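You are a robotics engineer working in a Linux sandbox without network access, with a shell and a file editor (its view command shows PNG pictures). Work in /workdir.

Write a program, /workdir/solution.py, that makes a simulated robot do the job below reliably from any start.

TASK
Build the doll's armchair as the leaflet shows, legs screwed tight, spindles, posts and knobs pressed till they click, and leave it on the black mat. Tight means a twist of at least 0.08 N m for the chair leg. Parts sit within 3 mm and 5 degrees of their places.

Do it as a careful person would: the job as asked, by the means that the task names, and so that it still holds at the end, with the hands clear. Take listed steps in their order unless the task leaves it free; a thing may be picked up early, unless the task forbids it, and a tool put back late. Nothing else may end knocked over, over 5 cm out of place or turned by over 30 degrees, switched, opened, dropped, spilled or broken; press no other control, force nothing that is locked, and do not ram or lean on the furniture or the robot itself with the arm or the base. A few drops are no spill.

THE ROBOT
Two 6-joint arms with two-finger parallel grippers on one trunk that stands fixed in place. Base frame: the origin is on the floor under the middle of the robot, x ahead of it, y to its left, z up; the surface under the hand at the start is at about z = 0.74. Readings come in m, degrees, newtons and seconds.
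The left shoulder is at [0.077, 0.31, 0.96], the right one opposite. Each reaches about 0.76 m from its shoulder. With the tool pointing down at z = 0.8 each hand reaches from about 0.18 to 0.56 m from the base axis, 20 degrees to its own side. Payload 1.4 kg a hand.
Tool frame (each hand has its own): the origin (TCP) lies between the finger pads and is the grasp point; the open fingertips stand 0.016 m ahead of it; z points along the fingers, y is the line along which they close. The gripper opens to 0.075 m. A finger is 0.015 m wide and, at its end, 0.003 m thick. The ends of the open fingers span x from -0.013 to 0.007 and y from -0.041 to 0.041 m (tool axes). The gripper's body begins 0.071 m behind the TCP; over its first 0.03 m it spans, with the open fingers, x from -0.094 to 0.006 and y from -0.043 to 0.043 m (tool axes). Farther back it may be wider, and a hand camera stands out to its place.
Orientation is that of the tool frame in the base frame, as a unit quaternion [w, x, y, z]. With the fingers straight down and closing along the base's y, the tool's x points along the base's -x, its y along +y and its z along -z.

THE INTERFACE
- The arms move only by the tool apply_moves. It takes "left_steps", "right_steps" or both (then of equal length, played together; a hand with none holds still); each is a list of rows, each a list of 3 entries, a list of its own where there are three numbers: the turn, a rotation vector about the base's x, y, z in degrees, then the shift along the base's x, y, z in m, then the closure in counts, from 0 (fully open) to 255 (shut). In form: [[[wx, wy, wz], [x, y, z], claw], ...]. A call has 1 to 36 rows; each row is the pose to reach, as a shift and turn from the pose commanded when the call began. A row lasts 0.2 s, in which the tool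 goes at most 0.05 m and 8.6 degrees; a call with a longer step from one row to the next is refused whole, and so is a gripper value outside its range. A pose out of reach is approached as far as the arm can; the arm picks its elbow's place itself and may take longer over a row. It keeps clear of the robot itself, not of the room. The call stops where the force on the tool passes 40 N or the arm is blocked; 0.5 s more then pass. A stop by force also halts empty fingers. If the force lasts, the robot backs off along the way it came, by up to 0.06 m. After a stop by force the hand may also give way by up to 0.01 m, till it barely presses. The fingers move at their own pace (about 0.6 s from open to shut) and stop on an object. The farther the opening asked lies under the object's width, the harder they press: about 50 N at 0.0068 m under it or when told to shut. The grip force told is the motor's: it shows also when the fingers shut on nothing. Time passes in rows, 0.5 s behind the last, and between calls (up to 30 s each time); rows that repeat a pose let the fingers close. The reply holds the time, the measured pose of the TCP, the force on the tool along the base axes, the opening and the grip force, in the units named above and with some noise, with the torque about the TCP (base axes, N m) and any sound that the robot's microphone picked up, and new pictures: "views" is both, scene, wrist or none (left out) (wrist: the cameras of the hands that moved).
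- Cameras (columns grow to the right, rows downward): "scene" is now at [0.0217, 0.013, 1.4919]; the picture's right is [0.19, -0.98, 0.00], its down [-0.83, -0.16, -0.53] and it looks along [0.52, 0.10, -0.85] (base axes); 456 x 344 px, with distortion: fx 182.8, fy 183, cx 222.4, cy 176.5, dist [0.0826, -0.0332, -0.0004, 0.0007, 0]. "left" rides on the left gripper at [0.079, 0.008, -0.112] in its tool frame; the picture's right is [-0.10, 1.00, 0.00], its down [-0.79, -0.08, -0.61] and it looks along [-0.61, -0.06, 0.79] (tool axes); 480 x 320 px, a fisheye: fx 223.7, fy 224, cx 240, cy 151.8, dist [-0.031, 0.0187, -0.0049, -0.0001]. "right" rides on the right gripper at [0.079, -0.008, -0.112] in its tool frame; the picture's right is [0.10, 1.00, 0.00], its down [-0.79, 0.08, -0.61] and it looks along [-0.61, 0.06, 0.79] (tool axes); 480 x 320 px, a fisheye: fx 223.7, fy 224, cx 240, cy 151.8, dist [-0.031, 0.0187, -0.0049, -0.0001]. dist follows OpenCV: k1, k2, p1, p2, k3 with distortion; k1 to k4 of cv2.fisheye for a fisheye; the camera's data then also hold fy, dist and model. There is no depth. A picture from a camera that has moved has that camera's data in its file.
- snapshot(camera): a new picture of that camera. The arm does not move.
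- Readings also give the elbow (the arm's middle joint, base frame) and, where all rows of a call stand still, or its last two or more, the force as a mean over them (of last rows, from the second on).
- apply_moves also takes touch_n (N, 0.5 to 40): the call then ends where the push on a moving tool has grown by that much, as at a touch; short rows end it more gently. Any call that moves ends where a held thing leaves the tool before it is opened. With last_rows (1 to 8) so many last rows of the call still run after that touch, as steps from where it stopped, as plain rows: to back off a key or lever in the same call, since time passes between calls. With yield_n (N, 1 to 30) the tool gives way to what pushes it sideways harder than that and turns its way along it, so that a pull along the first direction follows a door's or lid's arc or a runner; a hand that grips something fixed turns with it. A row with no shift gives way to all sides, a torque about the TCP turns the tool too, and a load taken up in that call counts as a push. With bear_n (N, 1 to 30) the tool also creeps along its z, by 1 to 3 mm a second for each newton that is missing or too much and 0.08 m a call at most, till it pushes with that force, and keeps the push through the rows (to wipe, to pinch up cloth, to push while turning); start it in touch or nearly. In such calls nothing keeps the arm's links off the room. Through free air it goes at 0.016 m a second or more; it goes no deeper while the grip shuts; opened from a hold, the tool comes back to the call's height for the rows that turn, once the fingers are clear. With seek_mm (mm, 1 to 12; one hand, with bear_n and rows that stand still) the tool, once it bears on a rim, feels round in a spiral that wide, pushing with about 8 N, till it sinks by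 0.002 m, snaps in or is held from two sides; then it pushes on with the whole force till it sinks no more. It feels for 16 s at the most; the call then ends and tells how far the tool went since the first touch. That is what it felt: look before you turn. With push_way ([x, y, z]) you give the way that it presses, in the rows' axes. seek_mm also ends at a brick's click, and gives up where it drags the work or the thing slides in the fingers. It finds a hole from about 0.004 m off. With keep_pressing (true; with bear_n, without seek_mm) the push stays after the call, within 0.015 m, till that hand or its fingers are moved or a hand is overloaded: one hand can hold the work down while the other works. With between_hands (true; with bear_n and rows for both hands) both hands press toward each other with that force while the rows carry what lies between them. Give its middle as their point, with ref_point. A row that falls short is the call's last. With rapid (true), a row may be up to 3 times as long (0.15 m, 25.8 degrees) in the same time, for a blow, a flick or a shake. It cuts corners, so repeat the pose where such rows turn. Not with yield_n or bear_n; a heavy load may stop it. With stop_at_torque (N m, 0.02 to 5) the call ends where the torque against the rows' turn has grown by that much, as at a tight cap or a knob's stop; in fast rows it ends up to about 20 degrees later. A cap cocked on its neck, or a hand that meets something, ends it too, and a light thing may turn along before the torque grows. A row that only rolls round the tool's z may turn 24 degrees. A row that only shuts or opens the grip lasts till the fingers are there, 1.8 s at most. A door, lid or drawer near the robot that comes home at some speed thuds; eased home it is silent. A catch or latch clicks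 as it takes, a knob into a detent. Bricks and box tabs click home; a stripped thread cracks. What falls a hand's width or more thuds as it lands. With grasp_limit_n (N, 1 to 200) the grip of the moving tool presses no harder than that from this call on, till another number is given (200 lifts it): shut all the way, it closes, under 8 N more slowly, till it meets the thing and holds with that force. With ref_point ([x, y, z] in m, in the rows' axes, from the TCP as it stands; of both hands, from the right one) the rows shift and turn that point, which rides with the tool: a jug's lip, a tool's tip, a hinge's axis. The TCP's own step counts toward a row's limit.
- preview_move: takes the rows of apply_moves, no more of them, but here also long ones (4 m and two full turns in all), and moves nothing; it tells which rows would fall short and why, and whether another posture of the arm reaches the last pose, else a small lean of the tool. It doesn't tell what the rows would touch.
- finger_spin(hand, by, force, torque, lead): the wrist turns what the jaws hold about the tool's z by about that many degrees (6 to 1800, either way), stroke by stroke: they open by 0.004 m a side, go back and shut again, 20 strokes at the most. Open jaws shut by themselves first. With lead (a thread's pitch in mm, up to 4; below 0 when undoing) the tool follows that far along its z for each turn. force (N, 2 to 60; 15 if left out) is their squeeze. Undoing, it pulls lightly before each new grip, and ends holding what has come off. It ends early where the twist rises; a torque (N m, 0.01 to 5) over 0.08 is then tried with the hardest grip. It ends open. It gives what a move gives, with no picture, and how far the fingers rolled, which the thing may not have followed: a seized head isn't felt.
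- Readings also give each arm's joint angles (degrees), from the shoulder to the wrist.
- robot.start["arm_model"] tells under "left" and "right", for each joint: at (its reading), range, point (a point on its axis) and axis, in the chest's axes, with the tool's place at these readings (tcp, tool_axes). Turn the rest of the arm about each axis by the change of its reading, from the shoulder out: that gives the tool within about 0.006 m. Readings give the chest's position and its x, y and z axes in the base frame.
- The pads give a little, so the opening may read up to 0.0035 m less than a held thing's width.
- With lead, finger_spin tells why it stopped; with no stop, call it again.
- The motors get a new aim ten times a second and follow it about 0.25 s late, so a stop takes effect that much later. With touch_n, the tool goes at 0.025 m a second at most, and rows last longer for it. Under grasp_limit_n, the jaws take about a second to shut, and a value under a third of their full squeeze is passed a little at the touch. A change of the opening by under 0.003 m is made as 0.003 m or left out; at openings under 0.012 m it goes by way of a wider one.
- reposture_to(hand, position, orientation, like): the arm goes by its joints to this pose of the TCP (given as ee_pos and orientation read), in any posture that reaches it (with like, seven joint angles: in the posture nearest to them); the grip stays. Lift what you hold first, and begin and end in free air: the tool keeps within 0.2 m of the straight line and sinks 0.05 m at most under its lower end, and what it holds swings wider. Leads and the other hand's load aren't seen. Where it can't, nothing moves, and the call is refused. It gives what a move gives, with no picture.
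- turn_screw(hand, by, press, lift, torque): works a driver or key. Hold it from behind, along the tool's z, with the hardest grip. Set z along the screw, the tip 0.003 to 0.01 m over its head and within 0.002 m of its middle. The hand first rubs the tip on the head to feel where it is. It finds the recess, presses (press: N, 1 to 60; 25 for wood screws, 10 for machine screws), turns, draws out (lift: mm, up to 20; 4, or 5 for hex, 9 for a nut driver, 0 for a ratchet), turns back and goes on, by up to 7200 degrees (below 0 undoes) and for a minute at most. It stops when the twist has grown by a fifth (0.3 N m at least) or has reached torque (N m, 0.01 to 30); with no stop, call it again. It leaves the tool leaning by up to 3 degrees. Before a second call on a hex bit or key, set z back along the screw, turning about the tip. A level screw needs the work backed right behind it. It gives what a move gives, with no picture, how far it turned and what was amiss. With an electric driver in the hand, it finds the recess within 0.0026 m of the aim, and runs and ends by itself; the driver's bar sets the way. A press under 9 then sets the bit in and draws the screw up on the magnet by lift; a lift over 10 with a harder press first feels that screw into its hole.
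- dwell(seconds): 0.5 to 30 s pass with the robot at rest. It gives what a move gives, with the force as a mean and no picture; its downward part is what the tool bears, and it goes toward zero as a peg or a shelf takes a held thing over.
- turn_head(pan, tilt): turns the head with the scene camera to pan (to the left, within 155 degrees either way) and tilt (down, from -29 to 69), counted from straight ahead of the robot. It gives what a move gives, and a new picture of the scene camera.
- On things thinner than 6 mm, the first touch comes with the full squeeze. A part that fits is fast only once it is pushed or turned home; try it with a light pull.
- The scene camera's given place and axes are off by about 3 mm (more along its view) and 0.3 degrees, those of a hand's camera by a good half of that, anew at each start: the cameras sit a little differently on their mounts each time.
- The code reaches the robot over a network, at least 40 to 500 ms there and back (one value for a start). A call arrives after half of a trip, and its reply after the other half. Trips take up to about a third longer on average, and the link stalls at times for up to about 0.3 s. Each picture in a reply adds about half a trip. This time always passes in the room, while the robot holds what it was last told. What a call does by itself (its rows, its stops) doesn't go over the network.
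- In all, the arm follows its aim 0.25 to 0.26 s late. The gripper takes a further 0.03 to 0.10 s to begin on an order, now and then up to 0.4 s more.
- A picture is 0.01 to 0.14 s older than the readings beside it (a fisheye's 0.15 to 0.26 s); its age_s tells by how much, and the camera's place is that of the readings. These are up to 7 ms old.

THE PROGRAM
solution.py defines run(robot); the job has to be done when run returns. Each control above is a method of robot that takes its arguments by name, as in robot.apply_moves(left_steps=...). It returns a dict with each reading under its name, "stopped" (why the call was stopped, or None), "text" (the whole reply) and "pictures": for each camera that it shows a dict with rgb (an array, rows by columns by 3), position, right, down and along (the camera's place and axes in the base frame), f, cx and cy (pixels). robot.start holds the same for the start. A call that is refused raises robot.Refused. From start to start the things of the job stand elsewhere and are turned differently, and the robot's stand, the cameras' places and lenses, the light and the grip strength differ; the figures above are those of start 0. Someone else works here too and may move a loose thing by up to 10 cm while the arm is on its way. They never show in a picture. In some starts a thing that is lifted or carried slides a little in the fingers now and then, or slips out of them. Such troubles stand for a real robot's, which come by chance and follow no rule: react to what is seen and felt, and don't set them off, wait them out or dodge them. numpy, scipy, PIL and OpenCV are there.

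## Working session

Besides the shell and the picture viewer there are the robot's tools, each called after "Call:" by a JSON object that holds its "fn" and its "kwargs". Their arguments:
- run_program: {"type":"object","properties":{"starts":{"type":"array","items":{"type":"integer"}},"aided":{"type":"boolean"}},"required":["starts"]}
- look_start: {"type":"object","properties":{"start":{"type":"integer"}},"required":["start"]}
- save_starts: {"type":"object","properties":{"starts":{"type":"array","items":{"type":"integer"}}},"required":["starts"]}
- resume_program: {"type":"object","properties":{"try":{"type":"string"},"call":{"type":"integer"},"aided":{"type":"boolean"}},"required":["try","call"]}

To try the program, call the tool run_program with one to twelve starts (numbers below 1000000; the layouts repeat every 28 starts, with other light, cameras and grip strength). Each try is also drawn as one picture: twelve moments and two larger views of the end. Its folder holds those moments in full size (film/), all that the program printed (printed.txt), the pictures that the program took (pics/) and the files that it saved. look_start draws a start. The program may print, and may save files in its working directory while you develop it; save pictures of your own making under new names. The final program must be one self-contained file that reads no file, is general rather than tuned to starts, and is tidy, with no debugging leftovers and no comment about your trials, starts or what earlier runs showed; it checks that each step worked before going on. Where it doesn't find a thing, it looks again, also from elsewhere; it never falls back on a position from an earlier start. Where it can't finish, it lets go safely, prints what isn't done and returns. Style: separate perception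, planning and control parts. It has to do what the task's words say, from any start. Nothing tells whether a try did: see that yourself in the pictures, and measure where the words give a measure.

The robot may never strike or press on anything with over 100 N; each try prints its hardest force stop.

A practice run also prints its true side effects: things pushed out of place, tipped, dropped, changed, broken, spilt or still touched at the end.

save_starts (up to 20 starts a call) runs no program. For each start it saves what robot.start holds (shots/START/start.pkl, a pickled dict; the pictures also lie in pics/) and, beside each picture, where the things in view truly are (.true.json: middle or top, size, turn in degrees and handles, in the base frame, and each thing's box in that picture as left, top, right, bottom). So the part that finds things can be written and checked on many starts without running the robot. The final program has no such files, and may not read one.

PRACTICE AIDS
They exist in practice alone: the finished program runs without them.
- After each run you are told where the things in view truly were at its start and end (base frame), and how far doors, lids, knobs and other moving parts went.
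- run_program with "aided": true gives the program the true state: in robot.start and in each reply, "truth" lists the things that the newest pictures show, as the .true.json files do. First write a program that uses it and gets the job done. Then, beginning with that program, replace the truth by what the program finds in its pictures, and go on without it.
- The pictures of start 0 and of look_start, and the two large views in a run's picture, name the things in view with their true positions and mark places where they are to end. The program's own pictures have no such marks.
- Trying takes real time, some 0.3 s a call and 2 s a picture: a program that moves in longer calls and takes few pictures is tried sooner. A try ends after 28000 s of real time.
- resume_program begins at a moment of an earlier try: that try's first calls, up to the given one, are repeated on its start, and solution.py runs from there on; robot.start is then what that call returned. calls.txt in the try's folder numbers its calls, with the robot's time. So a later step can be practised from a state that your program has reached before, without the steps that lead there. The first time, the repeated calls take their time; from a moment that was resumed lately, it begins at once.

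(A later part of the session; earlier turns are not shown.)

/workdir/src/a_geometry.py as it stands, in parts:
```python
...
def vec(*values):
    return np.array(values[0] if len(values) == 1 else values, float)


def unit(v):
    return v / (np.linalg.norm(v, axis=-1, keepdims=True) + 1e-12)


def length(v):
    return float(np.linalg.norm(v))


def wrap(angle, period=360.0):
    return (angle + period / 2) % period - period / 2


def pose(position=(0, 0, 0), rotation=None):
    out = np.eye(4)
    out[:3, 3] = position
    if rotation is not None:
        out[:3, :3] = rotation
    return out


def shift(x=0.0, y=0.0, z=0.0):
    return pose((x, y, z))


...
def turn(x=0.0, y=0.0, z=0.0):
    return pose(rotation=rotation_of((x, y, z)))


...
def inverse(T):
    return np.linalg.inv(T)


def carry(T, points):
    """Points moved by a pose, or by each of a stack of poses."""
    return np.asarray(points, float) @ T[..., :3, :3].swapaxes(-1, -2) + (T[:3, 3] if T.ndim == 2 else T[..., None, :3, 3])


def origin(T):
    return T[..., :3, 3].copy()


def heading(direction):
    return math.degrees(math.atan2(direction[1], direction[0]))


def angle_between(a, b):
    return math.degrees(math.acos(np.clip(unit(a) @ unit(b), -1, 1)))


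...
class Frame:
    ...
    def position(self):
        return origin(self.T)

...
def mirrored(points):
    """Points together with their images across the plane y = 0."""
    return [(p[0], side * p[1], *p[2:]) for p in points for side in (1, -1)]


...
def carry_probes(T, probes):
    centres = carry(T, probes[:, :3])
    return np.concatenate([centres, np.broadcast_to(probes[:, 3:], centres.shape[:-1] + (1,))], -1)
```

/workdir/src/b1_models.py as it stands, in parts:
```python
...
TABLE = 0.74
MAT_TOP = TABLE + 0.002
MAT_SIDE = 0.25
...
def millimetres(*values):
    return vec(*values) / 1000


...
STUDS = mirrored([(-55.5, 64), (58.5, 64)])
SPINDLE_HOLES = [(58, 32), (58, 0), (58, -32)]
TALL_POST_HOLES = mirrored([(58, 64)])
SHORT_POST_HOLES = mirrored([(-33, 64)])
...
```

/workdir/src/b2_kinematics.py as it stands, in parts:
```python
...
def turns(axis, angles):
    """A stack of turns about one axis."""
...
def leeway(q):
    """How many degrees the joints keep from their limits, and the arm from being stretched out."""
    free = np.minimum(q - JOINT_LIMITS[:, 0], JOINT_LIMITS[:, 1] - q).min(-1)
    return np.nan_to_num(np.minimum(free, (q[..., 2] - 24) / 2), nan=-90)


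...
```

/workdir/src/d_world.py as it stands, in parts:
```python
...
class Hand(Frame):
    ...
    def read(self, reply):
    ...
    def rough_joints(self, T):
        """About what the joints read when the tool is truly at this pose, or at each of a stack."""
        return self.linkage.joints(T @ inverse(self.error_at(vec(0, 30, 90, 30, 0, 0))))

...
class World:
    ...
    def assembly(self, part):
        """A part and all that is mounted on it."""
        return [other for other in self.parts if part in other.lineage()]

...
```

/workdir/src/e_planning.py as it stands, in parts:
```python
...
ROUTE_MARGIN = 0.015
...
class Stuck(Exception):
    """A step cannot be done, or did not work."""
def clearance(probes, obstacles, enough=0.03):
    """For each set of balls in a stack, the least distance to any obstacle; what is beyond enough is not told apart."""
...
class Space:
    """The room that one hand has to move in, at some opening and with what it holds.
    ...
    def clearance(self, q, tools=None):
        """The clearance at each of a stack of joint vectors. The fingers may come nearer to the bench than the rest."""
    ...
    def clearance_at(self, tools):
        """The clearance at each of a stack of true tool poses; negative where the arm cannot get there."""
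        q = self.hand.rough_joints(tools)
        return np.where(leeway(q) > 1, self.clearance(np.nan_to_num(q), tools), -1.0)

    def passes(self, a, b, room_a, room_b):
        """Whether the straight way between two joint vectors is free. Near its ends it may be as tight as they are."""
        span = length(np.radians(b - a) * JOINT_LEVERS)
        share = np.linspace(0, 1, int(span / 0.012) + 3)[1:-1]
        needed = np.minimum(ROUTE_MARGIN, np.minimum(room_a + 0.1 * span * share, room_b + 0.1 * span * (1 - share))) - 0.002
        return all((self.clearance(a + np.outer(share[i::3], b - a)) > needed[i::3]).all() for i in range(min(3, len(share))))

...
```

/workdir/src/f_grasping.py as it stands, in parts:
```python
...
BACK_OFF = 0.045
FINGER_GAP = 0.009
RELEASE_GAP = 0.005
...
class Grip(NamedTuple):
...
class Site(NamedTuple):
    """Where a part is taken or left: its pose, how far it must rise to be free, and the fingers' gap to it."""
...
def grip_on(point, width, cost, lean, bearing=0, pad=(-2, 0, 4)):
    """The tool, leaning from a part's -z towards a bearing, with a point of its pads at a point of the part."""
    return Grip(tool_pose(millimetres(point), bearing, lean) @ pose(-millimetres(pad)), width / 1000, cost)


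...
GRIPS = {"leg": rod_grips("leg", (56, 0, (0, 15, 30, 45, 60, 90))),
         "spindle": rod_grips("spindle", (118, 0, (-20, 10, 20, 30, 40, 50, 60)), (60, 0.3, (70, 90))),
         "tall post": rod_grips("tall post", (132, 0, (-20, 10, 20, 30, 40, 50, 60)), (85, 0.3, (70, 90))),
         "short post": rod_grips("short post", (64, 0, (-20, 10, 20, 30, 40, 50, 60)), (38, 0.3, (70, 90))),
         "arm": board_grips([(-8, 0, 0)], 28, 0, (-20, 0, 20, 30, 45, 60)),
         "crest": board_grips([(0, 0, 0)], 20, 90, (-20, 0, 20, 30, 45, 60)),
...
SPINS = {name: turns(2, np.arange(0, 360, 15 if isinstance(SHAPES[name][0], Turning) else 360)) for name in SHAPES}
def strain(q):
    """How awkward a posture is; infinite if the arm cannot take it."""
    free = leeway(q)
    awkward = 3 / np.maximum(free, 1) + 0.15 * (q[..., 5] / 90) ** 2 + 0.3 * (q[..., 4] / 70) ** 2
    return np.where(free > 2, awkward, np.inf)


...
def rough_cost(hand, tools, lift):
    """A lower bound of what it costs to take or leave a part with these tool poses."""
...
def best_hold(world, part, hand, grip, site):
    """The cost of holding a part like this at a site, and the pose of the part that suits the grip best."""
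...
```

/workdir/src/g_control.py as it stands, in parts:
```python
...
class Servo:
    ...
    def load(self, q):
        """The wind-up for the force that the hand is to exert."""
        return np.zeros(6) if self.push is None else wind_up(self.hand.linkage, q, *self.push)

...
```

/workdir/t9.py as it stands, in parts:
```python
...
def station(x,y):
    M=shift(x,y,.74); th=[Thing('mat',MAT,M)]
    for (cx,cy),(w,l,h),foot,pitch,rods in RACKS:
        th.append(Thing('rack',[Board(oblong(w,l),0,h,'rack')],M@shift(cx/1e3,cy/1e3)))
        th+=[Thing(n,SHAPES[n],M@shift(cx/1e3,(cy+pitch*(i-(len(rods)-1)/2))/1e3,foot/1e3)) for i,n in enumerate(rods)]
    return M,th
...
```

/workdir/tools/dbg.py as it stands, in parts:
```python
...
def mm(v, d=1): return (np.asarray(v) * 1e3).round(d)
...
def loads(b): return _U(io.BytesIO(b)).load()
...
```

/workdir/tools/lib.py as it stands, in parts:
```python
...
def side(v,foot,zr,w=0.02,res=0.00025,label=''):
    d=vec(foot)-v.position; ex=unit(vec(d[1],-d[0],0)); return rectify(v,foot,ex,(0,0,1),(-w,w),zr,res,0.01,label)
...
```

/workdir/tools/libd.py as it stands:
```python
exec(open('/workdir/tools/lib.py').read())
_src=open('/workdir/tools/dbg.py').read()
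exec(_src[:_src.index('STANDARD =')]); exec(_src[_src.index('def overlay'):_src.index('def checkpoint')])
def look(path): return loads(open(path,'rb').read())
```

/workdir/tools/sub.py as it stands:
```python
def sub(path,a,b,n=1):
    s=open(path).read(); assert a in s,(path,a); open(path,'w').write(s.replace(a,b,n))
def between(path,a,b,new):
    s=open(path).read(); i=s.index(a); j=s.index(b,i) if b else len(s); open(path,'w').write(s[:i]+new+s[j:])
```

```bash
cd /workdir && cat >> src/b1_models.py <<'EOF'
EOF
python3 - <<'EOF'
exec(open('tools/sub.py').read())
sub('src/b1_models.py','INLAY = ','''

class Seating(NamedTuple):
    """A place on the chair: what goes there, its pose when home, and how high above that it first meets the chair."""
    name: str
    pose: np.ndarray
    mouth: float


def seatings(name, places, height, mouth, turned=0):
    return [Seating(name, pose(millimetres(x, y, height)) @ turn(x=turned), mouth / 1000) for x, y in places]


LEG_SEATINGS = seatings("leg", STUDS, -18, 11, 180)
UPPER_SEATINGS = [seatings("spindle", SPINDLE_HOLES, -12, 12), seatings("tall post", TALL_POST_HOLES, -12, 12),
                  seatings("short post", SHORT_POST_HOLES, -12, 12), seatings("arm", mirrored([(8.4, 64)]), 54, 118),
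                  seatings("crest", [(58, 0)], 134, 38), seatings("knob", TALL_POST_HOLES, 160, 12)]
INLAY = ''')
EOF
cat > tools/libw.py <<'EOF'
exec(open('/workdir/tools/libd.py').read())
def true_world(s):
    b,T=pickle.load(open(f'/workdir/worlds/{s}.pkl','rb')); w=loads(b); arms=iter(w.parts[1:3])
    for t in T['things']:
        c=t.get('centre')
        if t['name']=='chair seat': w.chair.local=shift(c[0],c[1],MAT_TOP)@turn(z=t['yaw']-90)@turn(x=180); w.chair.state='loose'
        if t['name']=='chair arm': p=next(arms); p.local=shift(c[0],c[1],TABLE)@turn(z=t['yaw']+90); p.state='loose'
        if t['name']=='crest rail': p=w.parts[3]; p.local=shift(c[0],c[1],TABLE)@turn(z=t['yaw']-90); p.state='loose'
    return w
def mount(w,seating):
    p=next(p for p in w.parts if p.name==seating.name and p.state!='mounted'); p.parent,p.local,p.state=w.chair,seating.pose,'mounted'; return p
EOF
cat > t16.py <<'EOF'
exec(open('tools/libw.py').read())
ms=np.array([true_world(s).station.position[:2] for s in range(28)]); print(mm(ms,0).astype(int).tolist())
for s in (int(np.argmax(ms[:,0]+ms[:,1])),int(np.argmin(ms[:,0]+ms[:,1]))):
  for off in ((-0.03,-0.03),):
    print(s,ms[s],off)
    for yaw in (-45,-20,0,20,45,70,90):
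        w=true_world(s); m=w.station.position
        for p in w.parts[1:4]: p.state='unseen'
        w.chair.local=shift(m[0]+off[0],m[1]+off[1],0.86)@turn(z=yaw)
        for x in LEG_SEATINGS: mount(w,x)
        out=[]
        for group in UPPER_SEATINGS:
            group=sorted(group,key=lambda x:-length(origin(w.chair.T@x.pose)-w.hands[1].linkage.foot))
            for x in group:
                p=next(p for p in w.parts if p.name==x.name and p.state!='mounted')
                res=[(best_hold(w,p,h,g,Site(w.chair.T@x.pose,x.mouth+0.012,RELEASE_GAP))[0]+g.cost,h.side[0],round(angle_between(g.pose[:3,2],vec(0,0,-1)))) for h in (w.hands[1:] if p.state=='racked' else w.hands) for g in GRIPS[x.name]]
                b=min(res); out.append('%s %.1f%s%d'%(x.name[:2],*b)); mount(w,x)
        print(yaw,' | '.join(out))
EOF
time python3 t16.py
```

```text
[[429, -17], [381, 135], [379, 86], [428, -14], [428, -12], [381, -16], [426, 90], [426, -13], [380, 87], [427, 37], [387, 37], [330, 85], [428, 139], [381, 81], [429, 86], [431, 34], [425, -15], [477, -61], [381, 38], [329, 83], [429, -22], [428, -16], [384, 89], [434, 139], [379, -15], [330, 135], [427, 31], [432, -61]]
23 [0.4338 0.139 ] (-0.03, -0.03)
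-45 sp 0.7r40 | sp 0.7r40 | sp 0.6r30 | ta 1.3r50 | ta 0.5r30 | sh 0.8r40 | sh 0.3r20 | ar 0.8l45 | ar 0.7l45 | cr 1.0r45 | kn 1.5l45 | kn 1.0r60
-20 sp 0.9r50 | sp 0.8r40 | sp 0.8r40 | ta 1.7r50 | ta 0.6r30 | sh 0.7r40 | sh 0.3r20 | ar 0.7l45 | ar 0.8l45 | cr 2.4r60 | kn 1.7l90 | kn 1.1r60
0 sp 0.9r50 | sp 1.0r40 | sp 0.9r40 | ta 1.7r60 | ta 0.9r40 | sh 0.6r40 | sh 0.3r20 | ar 0.8l30 | ar 0.8l45 | cr 2.7r60 | kn 1.6l90 | kn 1.3r60
20 sp 0.9r50 | sp 1.1r50 | sp 1.1r50 | ta 1.6r60 | ta 1.0r40 | sh 0.5r30 | sh 0.4r20 | ar 0.9l45 | ar 0.8r45 | cr 1.1l45 | kn 1.3l45 | kn 1.3l45
45 sp 0.9r50 | sp 1.2r50 | sp 1.2r50 | ta 1.3r50 | ta 1.2r50 | sh 0.4r30 | sh 0.4r30 | ar 0.9r45 | ar 0.8r45 | cr 0.7l30 | kn 1.1l45 | kn 1.2l45
70 sp 0.9r50 | sp 1.1r50 | sp 1.1r50 | ta 1.5r60 | ta 1.1r40 | sh 0.5r30 | sh 0.4r20 | ar 1.4r60 | ar 0.8r45 | cr 0.6l30 | kn 1.0l45 | kn 1.0l45
90 sp 0.9r50 | sp 1.1r50 | sp 1.0r40 | ta 1.6r60 | ta 1.0r40 | sh 0.6r30 | sh 0.4r20 | ar 1.9r60 | ar 0.9r45 | cr 0.6l30 | kn 1.0l45 | kn 1.1l45
24 [ 0.3793 -0.0152] (-0.03, -0.03)
-45 sp 0.3r20 | sp 0.5r30 | sp 0.5r30 | ta 0.5r20 | ta 0.5r20 | sh 0.3r20 | sh 0.3r10 | ar 0.8l45 | ar 0.8l45 | cr 0.6r30 | kn 1.0r45 | kn 1.0r45
-20 sp 0.3r20 | sp 0.6r30 | sp 0.6r30 | ta 0.7r30 | ta 0.6r30 | sh 0.3r20 | sh 0.3r20 | ar 0.8l45 | ar 0.9l45 | cr 0.7r30 | kn 1.1r45 | kn 1.1r45
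0 sp 0.3r20 | sp 0.7r30 | sp 0.7r30 | ta 0.8r30 | ta 0.7r30 | sh 0.3r20 | sh 0.3r20 | ar 0.9l45 | ar 0.8r45 | cr 1.1r45 | kn 1.2r45 | kn 1.4l45
20 sp 0.3r20 | sp 0.9r30 | sp 0.9r40 | ta 0.9r30 | ta 0.8r30 | sh 0.3r20 | sh 0.3r20 | ar 0.8r45 | ar 0.7r45 | cr 1.0l45 | kn 1.1l45 | kn 1.3l45
45 sp 0.3r20 | sp 1.0r40 | sp 1.0r40 | ta 0.9r30 | ta 0.8r30 | sh 0.3r20 | sh 0.3r20 | ar 0.8r45 | ar 0.7r45 | cr 0.7l30 | kn 1.0l45 | kn 1.0l45
70 sp 0.3r20 | sp 0.8r30 | sp 0.8r30 | ta 0.9r30 | ta 0.7r30 | sh 0.3r20 | sh 0.3r20 | ar 0.8r45 | ar 0.8r45 | cr 0.7l30 | kn 1.1l45 | kn 1.1l45
90 sp 0.3r20 | sp 0.7r30 | sp 0.7r30 | ta 0.7r30 | ta 0.6r30 | sh 0.3r20 | sh 0.3r20 | ar 1.0r45 | ar 0.9r45 | cr 0.8l30 | kn 1.1l45 | kn 1.3l45
real	0m33.718s
user	0m32.508s
sys	0m1.317s
```

```bash
cd /workdir && python3 - <<'EOF'
exec(open('tools/sub.py').read())
sub('src/e_planning.py','''    def passes(self''','''    def withdrawal(self, T):
        """A pose straight back from T, in the plane of the pads, where the hand is well clear; None if there is none."""
        distances, angles = np.arange(0, 0.091, 0.0075), np.radians(vec(0, 25, 50, 75, -25))
        ways = T @ np.array([[shift(d * math.sin(a), 0, -d * math.cos(a)) for d in distances] for a in angles])
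        room = self.clearance_at(ways.reshape(-1, 4, 4)).reshape(ways.shape[:2])
        free = np.minimum.accumulate(room[:, 1:], axis=1) > np.clip(room[0, 0] - 0.001, -0.003, 0.002)
        merit = np.minimum(room, ROUTE_MARGIN)[:, 1:] - 0.05 * np.abs(distances[1:] - 0.05) - 0.002 * np.abs(angles)[:, None]
        return ways[:, 1:][free][merit[free].argmax()] if free.any() else None

    def passes(self''')
open('src/f_grasping.py','a').write('''

def plan_strokes(world, leg):
    """The hand, the grip and the widest range of turns in which a leg on its stud can be turned."""
    angles, plans = np.arange(0, 360, 5), []
    for hand, grip in itertools.product(world.hands, GRIPS["leg"][:4]):
        tools = leg.T @ turns(2, angles) @ grip.pose
        q = hand.rough_joints(np.array([tools, tools @ shift(z=-0.02)]))
        free = (leeway(q) > 4).all(0) & (np.abs(q[0, :, 4]) < 65)
        space = Space(world, hand, grip.width + 2 * FINGER_GAP, [leg], others=[], bare=True)
        free[free] = space.clearance_at(tools[free]) > 0.012
        for first in np.flatnonzero(free & ~np.roll(free, 1)):
            span = angles[np.roll(free, -first).argmin() - 1]
            used = min(span, 170)
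            plans.append((used / (1 + grip.cost), hand, grip, angles[first] + (span + used) / 2, used))
    best = max(plans, key=lambda plan: plan[0], default=(0,))
    if best[0] < 10:
        raise Stuck("no room to turn a leg")
    return best[1:]


# ======================================================================================
# Planning: turning the chair over. By a leg it is laid on its side; by the seat's edge it is stood up.
# ======================================================================================

CHAIR_MIDDLE = millimetres(0, 0, -20)
SIDE_ANGLE = 96.0
HOVER = 0.004


class Turnover(NamedTuple):
    hand: Hand
    grip: Grip
    path: np.ndarray


def hovering(world, rotations, middles):
    """Poses of the chair, turned like this and with its middle over these points, in which it just touches the mat."""
    balls = np.vstack([carry_probes(inverse(world.chair.T) @ part.T, part.probes) for part in world.assembly(world.chair)])
    poses = rotations.copy()
    poses[..., :2, 3] = middles[..., :2] - (rotations[..., :3, :3] @ CHAIR_MIDDLE)[..., :2]
    poses[..., 2, 3] = MAT_TOP - (rotations[..., 2, :3] @ balls[:, :3].T - balls[:, 3]).min(-1)
    return poses


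def turnover_paths(world, axis, angle, ends, swivels, swivel_first):
    """Paths on which the chair turns about one of its own axes, swivels about the vertical and comes to end points."""
    share = np.linspace(0, 1, 10)
    moved, tipped = (np.minimum(2.25 * share, 1), np.maximum(1.8 * share - 0.8, 0)) if swivel_first else (share, share)
    start = carry(world.chair.T, CHAIR_MIDDLE)
    tips = np.array([pose(rotation=world.chair.T[:3, :3]) @ turn(*(axis * angle * part)) for part in tipped])
    paths = hovering(world, turns(2, np.outer(swivels, moved)) @ tips, start + (ends - start)[:, None] * moved[:, None])
    paths[:, 0] = world.chair.T
    paths[:, 1:-1, 2, 3] += HOVER
    return paths


def turnovers(world, batches):
    """The free ones among batches of (grip, paths, costs), the cheapest first."""
    options = []
    for hand, (grip, paths, costs) in itertools.product(world.hands, batches):
        tools = paths @ grip.pose
        q = hand.rough_joints(np.concatenate([tools, tools[:, [0, -1]] @ shift(z=-BACK_OFF)], 1))
        steps = np.abs(np.diff(q[:, :-2], axis=1)).max((1, 2))
        costs = costs + grip.cost + strain(q).max(1) + np.where(steps < 50, steps / 100, np.inf)
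        options += [(costs[i], Turnover(hand, grip, paths[i])) for i in np.argsort(costs)[:25] if np.isfinite(costs[i])]
    load = world.assembly(world.chair)
    balls = np.vstack([carry_probes(inverse(world.chair.T) @ part.T, part.probes) for part in load])
    for _, option in sorted(options, key=lambda option: option[0])[:300]:
        hand, grip, path = option
        space, tools = Space(world, hand, grip.width + 2 * FINGER_GAP, load, others=[], bare=True), path @ grip.pose
        if space.clearance_at(np.concatenate([tools, tools[[0, -1]] @ shift(z=-BACK_OFF)])).min() > 0.008:
            room = clearance(carry_probes(path, balls), space.obstacles)
            if room[1:].min() > min(0.012, room[0] - 0.001):
                yield option


def stances(world):
    """Upright poses of the chair with all its feet on the mat, and how hard the rest of the job is in each."""
    offsets = np.linspace(-0.044, 0.044, 9)
    middles = vec([world.station.position + (x, y, 0) for x in offsets for y in offsets])
    yaws = turns(2, np.arange(-75, 61, 15))
    poses = hovering(world, np.repeat(yaws, len(middles), 0), np.tile(middles, (len(yaws), 1)))
    feet = carry(inverse(world.station.T) @ poses, millimetres([(x, y, 0) for x, y in STUDS]))
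    edge = MAT_SIDE / 2 - np.abs(feet[..., :2]).max((1, 2))
    poses, costs = poses[edge > 0.018][::2], 0.02 / edge[edge > 0.018][::2]
    for seating in sum(UPPER_SEATINGS[1:5], []):
        places = (poses @ seating.pose)[:, None] @ SPINS[seating.name][::3]
        hands = world.hands[1:] if seating.name.endswith("post") else world.hands
        costs += np.min([rough_cost(hand, (places @ grip.pose).reshape(-1, 4, 4), seating.mouth + 0.015).reshape(len(poses), -1).min(1)
                         + grip.cost for hand in hands for grip in GRIPS[seating.name]], axis=0).clip(0, 5) / 2
    return poses, costs


def plan_standing(world, goals):
    """How to stand up the chair that lies on its side; None if there is no way."""
    upward = world.chair.T[2, :3]
    side = 90 * round(heading(upward) / 90)
    outward = turn(z=side)[:3, 0]
    axis, angle = unit(np.cross(vec(0, 0, 1), upward)), angle_between(upward, vec(0, 0, 1))
    edge = outward * (82 if side % 180 else 75)
    grips = [Grip(pose(millimetres(edge - 8 * outward + (0, 0, -9))) @ turn(z=side + slant) @ turn(y=-90) @ turn(z=roll), 0.018, abs(slant) / 60)
             for slant in (-25, 0, 25) for roll in (90, -90)]
    poses, costs = goals
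    swivels = wrap(vec([heading(T[:3, 0]) for T in poses]) - heading((world.chair.T @ turn(*axis * angle))[:3, 0]))
    batches = []
    for short in (0, 5, 10):
        paths = turnover_paths(world, axis, angle - short, origin(poses), swivels, True)
        batches += [(grip, paths, costs + short / 8 + np.abs(swivels) / 300) for grip in grips]
    return next(turnovers(world, batches), None)


def plan_laying(world, goals):
    """How to lay the upturned chair on its side so that it can then be stood up. It hangs from the leg that its weight tightens."""
    ends, swivels = map(vec, zip(*[(world.station.position + (x, y, 0), swivel) for x in (-0.035, 0, 0.035) for y in (-0.035, 0, 0.035)
                                   for swivel in range(-45, 46, 15)]))
    batches = []
    for side in (0, 90, 180, 270):
        downward, axis = turn(z=side)[:3, 0], turn(z=side - 90)[:3, 0]
        leg = min(LEG_SEATINGS, key=lambda seating: origin(seating.pose) @ (downward + axis))
        paths = turnover_paths(world, axis, SIDE_ANGLE, ends, swivels, False)
        costs = np.abs(swivels) / 100 + 8 * np.linalg.norm(origin(paths[:, -1])[:, :2] - world.station.position[:2], axis=1)
        for lean, way in itertools.product((30, 45, 60), (0, 180)):
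            grip = grip_on((0, 0, 50), 23, abs(lean - 45) / 50, lean if way == 0 else -lean, way - side)
            batches.append((grip._replace(pose=leg.pose @ grip.pose), paths, costs))
    upturned = world.chair.local
    for option in itertools.islice(turnovers(world, batches), 25):
        world.chair.local = option.path[-1]
        onward = plan_standing(world, goals)
        world.chair.local = upturned
        if onward:
            return option
    raise Stuck("no way to turn the chair over")
''')
EOF
cat > t17.py <<'EOF'
exec(open('tools/libw.py').read())
for s in map(int,sys.argv[1:]):
    w=true_world(s); m=w.station.position; out=[]; t=time.time()
    for x in sorted(LEG_SEATINGS,key=lambda x:-length(origin(w.chair.T@x.pose)-w.hands[0].linkage.foot)):
        p=mount(w,x); h,g,a,u=plan_strokes(w,p); out.append('%s%d:%d'%(h.side[0],angle_between(g.pose[:3,2],vec(0,0,-1)),u))
    t1=time.time(); goals=stances(w); t2=time.time()
    try:
        o=plan_laying(w,goals); P=o.path[-1]; com=carry(P,CHAIR_MIDDLE); leg=min(w.parts[6:10],key=lambda l:length(l.local[:2,3]-o.grip.pose[:2,3])); L=P@leg.local
        tq=np.cross(com-origin(L),vec(0,0,-3.4))@L[:3,2]
        w.chair.local=P; o2=plan_standing(w,goals); E=o2.path[-1]
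        print(s,mm(m[:2],0),*out,'| lay',o.hand.side[0],'tq %.2f'%tq,'up',P[2,:3].round(1),*[o.hand.rough_joints(T@o.grip.pose)[3:].round(0) for T in o.path[[0,-1]]],'| stand',o2.hand.side[0],*[o2.hand.rough_joints(T@o2.grip.pose)[3:].round(0) for T in o2.path[[0,-1]]],'yaw %.0f tilt %.0f'%(heading(E[:3,0]),angle_between(E[:3,2],vec(0,0,1))),mm(origin(E)-m,0)[:2],'t %.0f %.0f %.0f'%(t1-t,t2-t1,time.time()-t2))
    except Stuck as e: print(s,mm(m[:2],0),*out,e)
EOF
time python3 t17.py 0 1 5 11 17 23 25 27
```

```text
0 [429. -17.] r15:130 l15:170 l15:170 l15:170 | lay l tq -0.19 up [ 0.  -1.   0.1] [ -8. -54.  52.] [70. 33. 64.] | stand r [71. 26. 73.] [-79.  55.  81.] yaw -45 tilt 10 [-20.  13.] t 1 0 5
1 [381. 135.] l15:170 l15:170 l15:170 l15:170 no way to turn the chair over
5 [381. -16.] r0:170 l15:170 l0:170 l15:170 no way to turn the chair over
11 [330.  85.] l15:170 l15:170 l0:170 l0:170 no way to turn the chair over
17 [477. -61.] r15:120 l30:100 r15:170 l15:170 no way to turn the chair over
23 [434. 139.] l15:170 l15:170 l15:170 l15:170 | lay l tq -0.19 up [ 0.  -1.   0.1] [ 38. -45.  93.] [49. 50. 74.] | stand l [69.  6. 19.] [27. 80.  6.] yaw -60 tilt 10 [ 14. -20.] t 1 0 0
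25 [330. 135.] l15:170 l15:170 l0:170 l0:170 no way to turn the chair over
27 [432. -61.] r0:170 r15:170 l15:160 l15:170 no way to turn the chair over
real	1m15.167s
user	1m14.947s
sys	0m0.632s
```

```bash
cd /workdir && ls && wc -l src/*.py && cat tools/build.sh && cat src/a_geometry.py
```

```text
__pycache__
exp.py
exp1.py
old
pics
runs
shots
solution.py
src
start0
t1.py
t10.py
t11.py
t12.py
t13.py
t14.py
t15.py
t16.py
t17.py
t2.py
t3.py
t4.py
t5.py
t6.py
t7.py
t8.py
t9.py
tools
view
worlds
  329 src/a_geometry.py
  122 src/b1_models.py
   76 src/b2_kinematics.py
  288 src/c_vision.py
  240 src/d_world.py
  127 src/e_planning.py
  326 src/f_grasping.py
  173 src/g_control.py
   90 src/h_skills.py
 1771 total
#!/bin/bash
# build.sh [experiment.py [checkpoint.pkl]]
cd /workdir
if [ -z "$1" ]; then cat src/*.py > solution.py; else
{ cat src/*.py tools/dbg.py; if [ -n "$2" ]; then echo "STATE='$(base64 -w0 $2)'"; else echo "STATE=None"; fi; cat $1; } > solution.py; fi
python3 -m py_compile solution.py && echo built
import itertools
import math
from functools import cached_property
from typing import NamedTuple

import cv2
import numpy as np
from scipy.ndimage import gaussian_filter1d, maximum_filter1d
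from scipy.sparse.csgraph import dijkstra
from scipy.spatial import ConvexHull
from scipy.spatial.transform import Rotation


# ======================================================================================
# Geometry: poses are 4 x 4 matrices, lengths are metres, angles are degrees.
# ======================================================================================

def vec(*values):
    return np.array(values[0] if len(values) == 1 else values, float)


def unit(v):
    return v / (np.linalg.norm(v, axis=-1, keepdims=True) + 1e-12)


def length(v):
    return float(np.linalg.norm(v))


def wrap(angle, period=360.0):
    return (angle + period / 2) % period - period / 2


def pose(position=(0, 0, 0), rotation=None):
    out = np.eye(4)
    out[:3, 3] = position
    if rotation is not None:
        out[:3, :3] = rotation
    return out


def shift(x=0.0, y=0.0, z=0.0):
    return pose((x, y, z))


def rotation_of(rotvec):
    return cv2.Rodrigues(np.radians(vec(rotvec)))[0]


def rotvec_of(rotation):
    return np.degrees(Rotation.from_matrix(rotation).as_rotvec())


def turn(x=0.0, y=0.0, z=0.0):
    return pose(rotation=rotation_of((x, y, z)))


def turn_about(point, rotvec):
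    return pose(point) @ turn(*rotvec) @ pose(-vec(point))


def inverse(T):
    return np.linalg.inv(T)


def carry(T, points):
    """Points moved by a pose, or by each of a stack of poses."""
    return np.asarray(points, float) @ T[..., :3, :3].swapaxes(-1, -2) + (T[:3, 3] if T.ndim == 2 else T[..., None, :3, 3])


def origin(T):
    return T[..., :3, 3].copy()


def heading(direction):
    return math.degrees(math.atan2(direction[1], direction[0]))


def angle_between(a, b):
    return math.degrees(math.acos(np.clip(unit(a) @ unit(b), -1, 1)))


def swing(a, b):
    """The shortest rotation vector that turns direction a into direction b."""
    return unit(np.cross(a, b)) * angle_between(a, b)


def blend(A, B, share):
    rotvec = rotvec_of(B[:3, :3] @ A[:3, :3].T)
    return pose(origin(A) + share * (origin(B) - origin(A)), rotation_of(share * rotvec) @ A[:3, :3])


def gap(A, B):
    """Distance and angle between two poses."""
    return length(origin(A) - origin(B)), length(rotvec_of(B[:3, :3] @ A[:3, :3].T))


def twist_of(T):
    return np.r_[np.radians(rotvec_of(T[:3, :3])), T[:3, 3]]


def pose_of(twist):
    return pose(twist[3:], rotation_of(np.degrees(twist[:3])))


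def spread(tilt=0.0, yaw=0.0, xy=0.0, z=0.0):
    """Square root of a pose covariance, in the pose's own axes."""
    return np.diag(np.r_[np.radians([tilt, tilt, yaw]), xy, xy, z])


def seen_from(T, doubt):
    """The root of a pose covariance, carried from a frame's axes over to those of a pose T in that frame."""
    back = T[:3, :3].T
    return np.block([[back, np.zeros((3, 3))], [back @ np.cross(np.eye(3), origin(T)).T, back]]) @ doubt


class Frame:
    """An uncertain pose, given relative to a parent frame or to the robot's base."""

    def __init__(self, local, doubt=None, parent=None):
        self.local, self.doubt, self.parent = local, doubt, parent

    @property
    def T(self):
        return self.local if self.parent is None else self.parent.T @ self.local

    @property
    def position(self):
        return origin(self.T)

    def lineage(self):
        return [self] + (self.parent.lineage() if self.parent else [])

    def attach(self, parent):
        T = self.T
        self.parent, self.local = parent, T if parent is None else inverse(parent.T) @ T


class Solid:
    """A convex solid, given by its corners."""

    def __init__(self, corners, material=None):
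        self.corners, self.material = vec(corners), material
        self.hull = ConvexHull(self.corners)
        self.planes = np.unique(self.hull.equations.round(7), axis=0)
        self.centre = (self.corners.min(0) + self.corners.max(0)) / 2
        self.radius = np.linalg.norm(self.corners - self.centre, axis=1).max()

    def range_along(self, eye, rays):
        """Distance from the eye at which each ray enters the solid; infinite if it misses."""
        height = self.planes[:, :3] @ eye + self.planes[:, 3]
        rate = rays @ self.planes[:, :3].T
        crossing = -height / np.where(np.abs(rate) < 1e-9, 1e-9, rate)
        enter = np.where(rate < 0, crossing, 0).max(1)
        leave = np.where(rate >= 0, crossing, np.inf).min(1)
        return np.where(enter < leave, enter, np.inf)

    def clearance(self, points):
        return (points @ self.planes[:, :3].T + self.planes[:, 3]).max(-1)

    @cached_property
    def probes(self):
        """Balls (x, y, z, radius) that stand for the solid in tests for collisions."""
        pitch = max(0.005, self.radius / 6)
        points = [self.corners]
        for a, b, c in self.corners[self.hull.simplices]:
            n = int(2 * max(length(b - a), length(c - a)) / pitch) + 1
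            points.append([a + (b - a) * i / n + (c - a) * j / n for i in range(n + 1) for j in range(n + 1 - i)])
        points = np.vstack(points)
        kept = np.unique(np.round(points / pitch), axis=0, return_index=True)[1]
        points = points[np.union1d(kept, np.arange(len(self.corners)))]
        return np.c_[points, np.zeros(len(points))]

    def outline(self, eye, pitch):
        """Points along the edges that the eye sees, about pitch radians apart, and the edges' directions."""
        seen = self.hull.equations @ np.r_[eye, 1] > 0
        rim = zip(*np.nonzero(seen[:, None] & ~seen[self.hull.neighbors]))
        return [line_samples(*self.corners[np.delete(self.hull.simplices[face], k)], eye, pitch) for face, k in rim]


def line_samples(a, b, eye, pitch):
    count = int(length(b - a) / (pitch * min(length(a - eye), length((a + b) / 2 - eye), length(b - eye))) + 0.5)
    points = a + np.outer((np.arange(count) + 0.5) / max(count, 1), b - a)
    return points, np.tile(unit(b - a), (count, 1))


def ring_samples(centre, radius, eye, pitch):
    count = int(np.clip(2 * np.pi * radius / (0.6 * pitch * length(centre - eye)), 6, 24))
    around = np.arange(count) * 2 * np.pi / count
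    outward = np.c_[np.cos(around), np.sin(around), np.zeros(count)]
    return centre + radius * outward, np.cross([0, 0, 1], outward)


def mirrored(points):
    """Points together with their images across the plane y = 0."""
    return [(p[0], side * p[1], *p[2:]) for p in points for side in (1, -1)]


def oblong(x, y):
    return mirrored([(x / 2, y / 2), (-x / 2, y / 2)])


class Board(Solid):
    """A flat convex board, in millimetres."""

    def __init__(self, plan, bottom, top, material):
        plan = vec(plan) / 1000
        plan = plan[ConvexHull(plan).vertices]
        self.thickness = (top - bottom) / 1000
        self.faces = {side: np.c_[plan, np.full(len(plan), z / 1000)] for side, z in ((1, top), (-1, bottom))}
        super().__init__(np.vstack(list(self.faces.values())), material)

    def outline(self, eye, pitch):
        top = self.faces[1]
        walls = np.cross(np.roll(top, -1, 0) - top, [0, 0, 1])
        wall_seen = ((eye - top) * walls).sum(1) > 0
        edges = []
        for side, face in self.faces.items():
            face_seen = (eye[2] - face[0, 2]) * side > 0
            for i in range(len(face)):
                thin = self.thickness < 0.003 and (side > 0) == wall_seen[i]
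                if (face_seen or wall_seen[i]) and not thin:
                    edges.append(line_samples(face[i], face[(i + 1) % len(face)], eye, pitch))
        for i in np.flatnonzero(wall_seen != np.roll(wall_seen, 1)):
            edges.append(line_samples(self.faces[-1][i], top[i], eye, pitch))
        return edges


class Turning:
    """A lathe-turned solid about a z axis; the profile lists (z, radius) in millimetres."""

    def __init__(self, profile, material, foot=(0, 0, 0)):
        self.z, self.r = vec(profile).T / 1000
        self.material, self.foot = material, vec(foot) / 1000
        self.centre = self.foot + (0, 0, (self.z[0] + self.z[-1]) / 2)
        self.radius = math.hypot((self.z[-1] - self.z[0]) / 2, self.r.max())

    def radius_at(self, z):
        return np.interp(z, self.z, self.r, left=-1, right=-1)

    def range_along(self, eye, rays):
        eye = eye - self.foot
        level = (rays[:, :2] ** 2).sum(1) + 1e-12
        nearest = -(rays[:, :2] @ eye[:2]) / level
        climb = np.where(np.abs(rays[:, 2]) < 1e-9, 1e-9, rays[:, 2])
        ends = np.sort((self.z[[0, -1]] - eye[2]) / climb[:, None], axis=1)
        half = self.r.max() / np.sqrt(level)
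        first, last = np.maximum(nearest - half, ends[:, 0]), np.minimum(nearest + half, ends[:, 1])
        ranges = first[:, None] + (last - first)[:, None] * np.linspace(0.01, 0.99, 11)
        points = eye + rays[:, None] * ranges[..., None]
        inside = np.hypot(points[..., 0], points[..., 1]) < self.radius_at(points[..., 2])
        return np.where(inside & (last > first)[:, None] & (ranges > 0), ranges, np.inf).min(1)

    def clearance(self, points):
        points = points - self.foot
        z = np.clip(points[..., 2], self.z[0], self.z[-1])
        radial = np.hypot(points[..., 0], points[..., 1]) - self.radius_at(z)
        beyond = np.abs(points[..., 2] - z)
        return np.where(beyond > 0, np.hypot(np.maximum(radial, 0), beyond), radial)

    @cached_property
    def probes(self):
        z = np.linspace(self.z[0], self.z[-1], int((self.z[-1] - self.z[0]) / 0.004) + 2)
        radii = np.minimum(self.radius_at(z), np.minimum(z - z[0], z[-1] - z) + 0.001)
        rims = [(self.r[end] * math.cos(a), self.r[end] * math.sin(a), self.z[end], 0)
                for end in (0, -1) for a in np.arange(8) * np.pi / 4]
        return np.vstack([np.c_[0 * z, 0 * z, z, radii], rims]) + np.r_[self.foot, 0]

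    def outline(self, eye, pitch):
        eye = eye - self.foot
        step = 0.7 * pitch * length(eye + self.foot - self.centre)
        z = np.arange(self.z[0] + step / 2, self.z[-1], step)
        piece = np.searchsorted(self.z, z) - 1
        slope = (np.diff(self.r) / np.maximum(np.diff(self.z), 1e-9))[piece]
        radius = self.radius_at(z)
        cosine = (radius + slope * (eye[2] - z)) / (length(eye[:2]) + 1e-9)
        on = np.abs(cosine) < 0.95
        edges = []
        for side in (1, -1):
            around = math.atan2(eye[1], eye[0]) + side * np.arccos(cosine[on])
            outward = np.c_[np.cos(around), np.sin(around), np.zeros(on.sum())]
            edges.append((outward * radius[on, None] + np.outer(z[on], (0, 0, 1)),
                          unit(outward * slope[on, None] + (0, 0, 1))))
        for end, side in ((0, -1), (-1, 1)):
            points, tangents = ring_samples(vec(0, 0, self.z[end]), self.r[end], eye, pitch)
            face_seen = (eye[2] - self.z[end]) * side > 0
            on = (((eye - points)[:, :2] * points[:, :2]).sum(1) > 0) != face_seen
            edges.append((points[on], tangents[on]))
        return [(points + self.foot, tangents) for points, tangents in edges]


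class Hole:
    """The mouth of a hole in a face that looks up (side +1) or down (side -1), in millimetres."""

    material = "hole"
    probes = np.zeros((0, 4))

    def __init__(self, x, y, z, radius, side):
        self.centre, self.radius, self.side = vec(x, y, z + 0.02 * side) / 1000, radius / 1000, side

    def range_along(self, eye, rays):
        ranges = (self.centre[2] - eye[2]) / np.where(np.abs(rays[:, 2]) < 1e-9, 1e-9, rays[:, 2])
        inside = np.linalg.norm(eye + rays * ranges[:, None] - self.centre, axis=1) < self.radius
        return np.where(inside & (ranges > 0), ranges, np.inf)

    def outline(self, eye, pitch):
        faces_eye = unit(eye - self.centre)[2] * self.side > 0.25
        return [ring_samples(self.centre, self.radius, eye, pitch)] if faces_eye else []


class Thing(Frame):
    """A rigid thing made of solids."""

    def __init__(self, name, shapes, local, doubt=None, parent=None):
        super().__init__(local, doubt, parent)
        self.name, self.shapes = name, shapes

    @property
    def probes(self):
        return np.vstack([shape.probes for shape in self.shapes])

    def clearance(self, points):
        points = carry(inverse(self.T), points)
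        return np.min([shape.clearance(points) for shape in self.shapes if len(shape.probes)], axis=0)


def carry_probes(T, probes):
    centres = carry(T, probes[:, :3])
    return np.concatenate([centres, np.broadcast_to(probes[:, 3:], centres.shape[:-1] + (1,))], -1)
```

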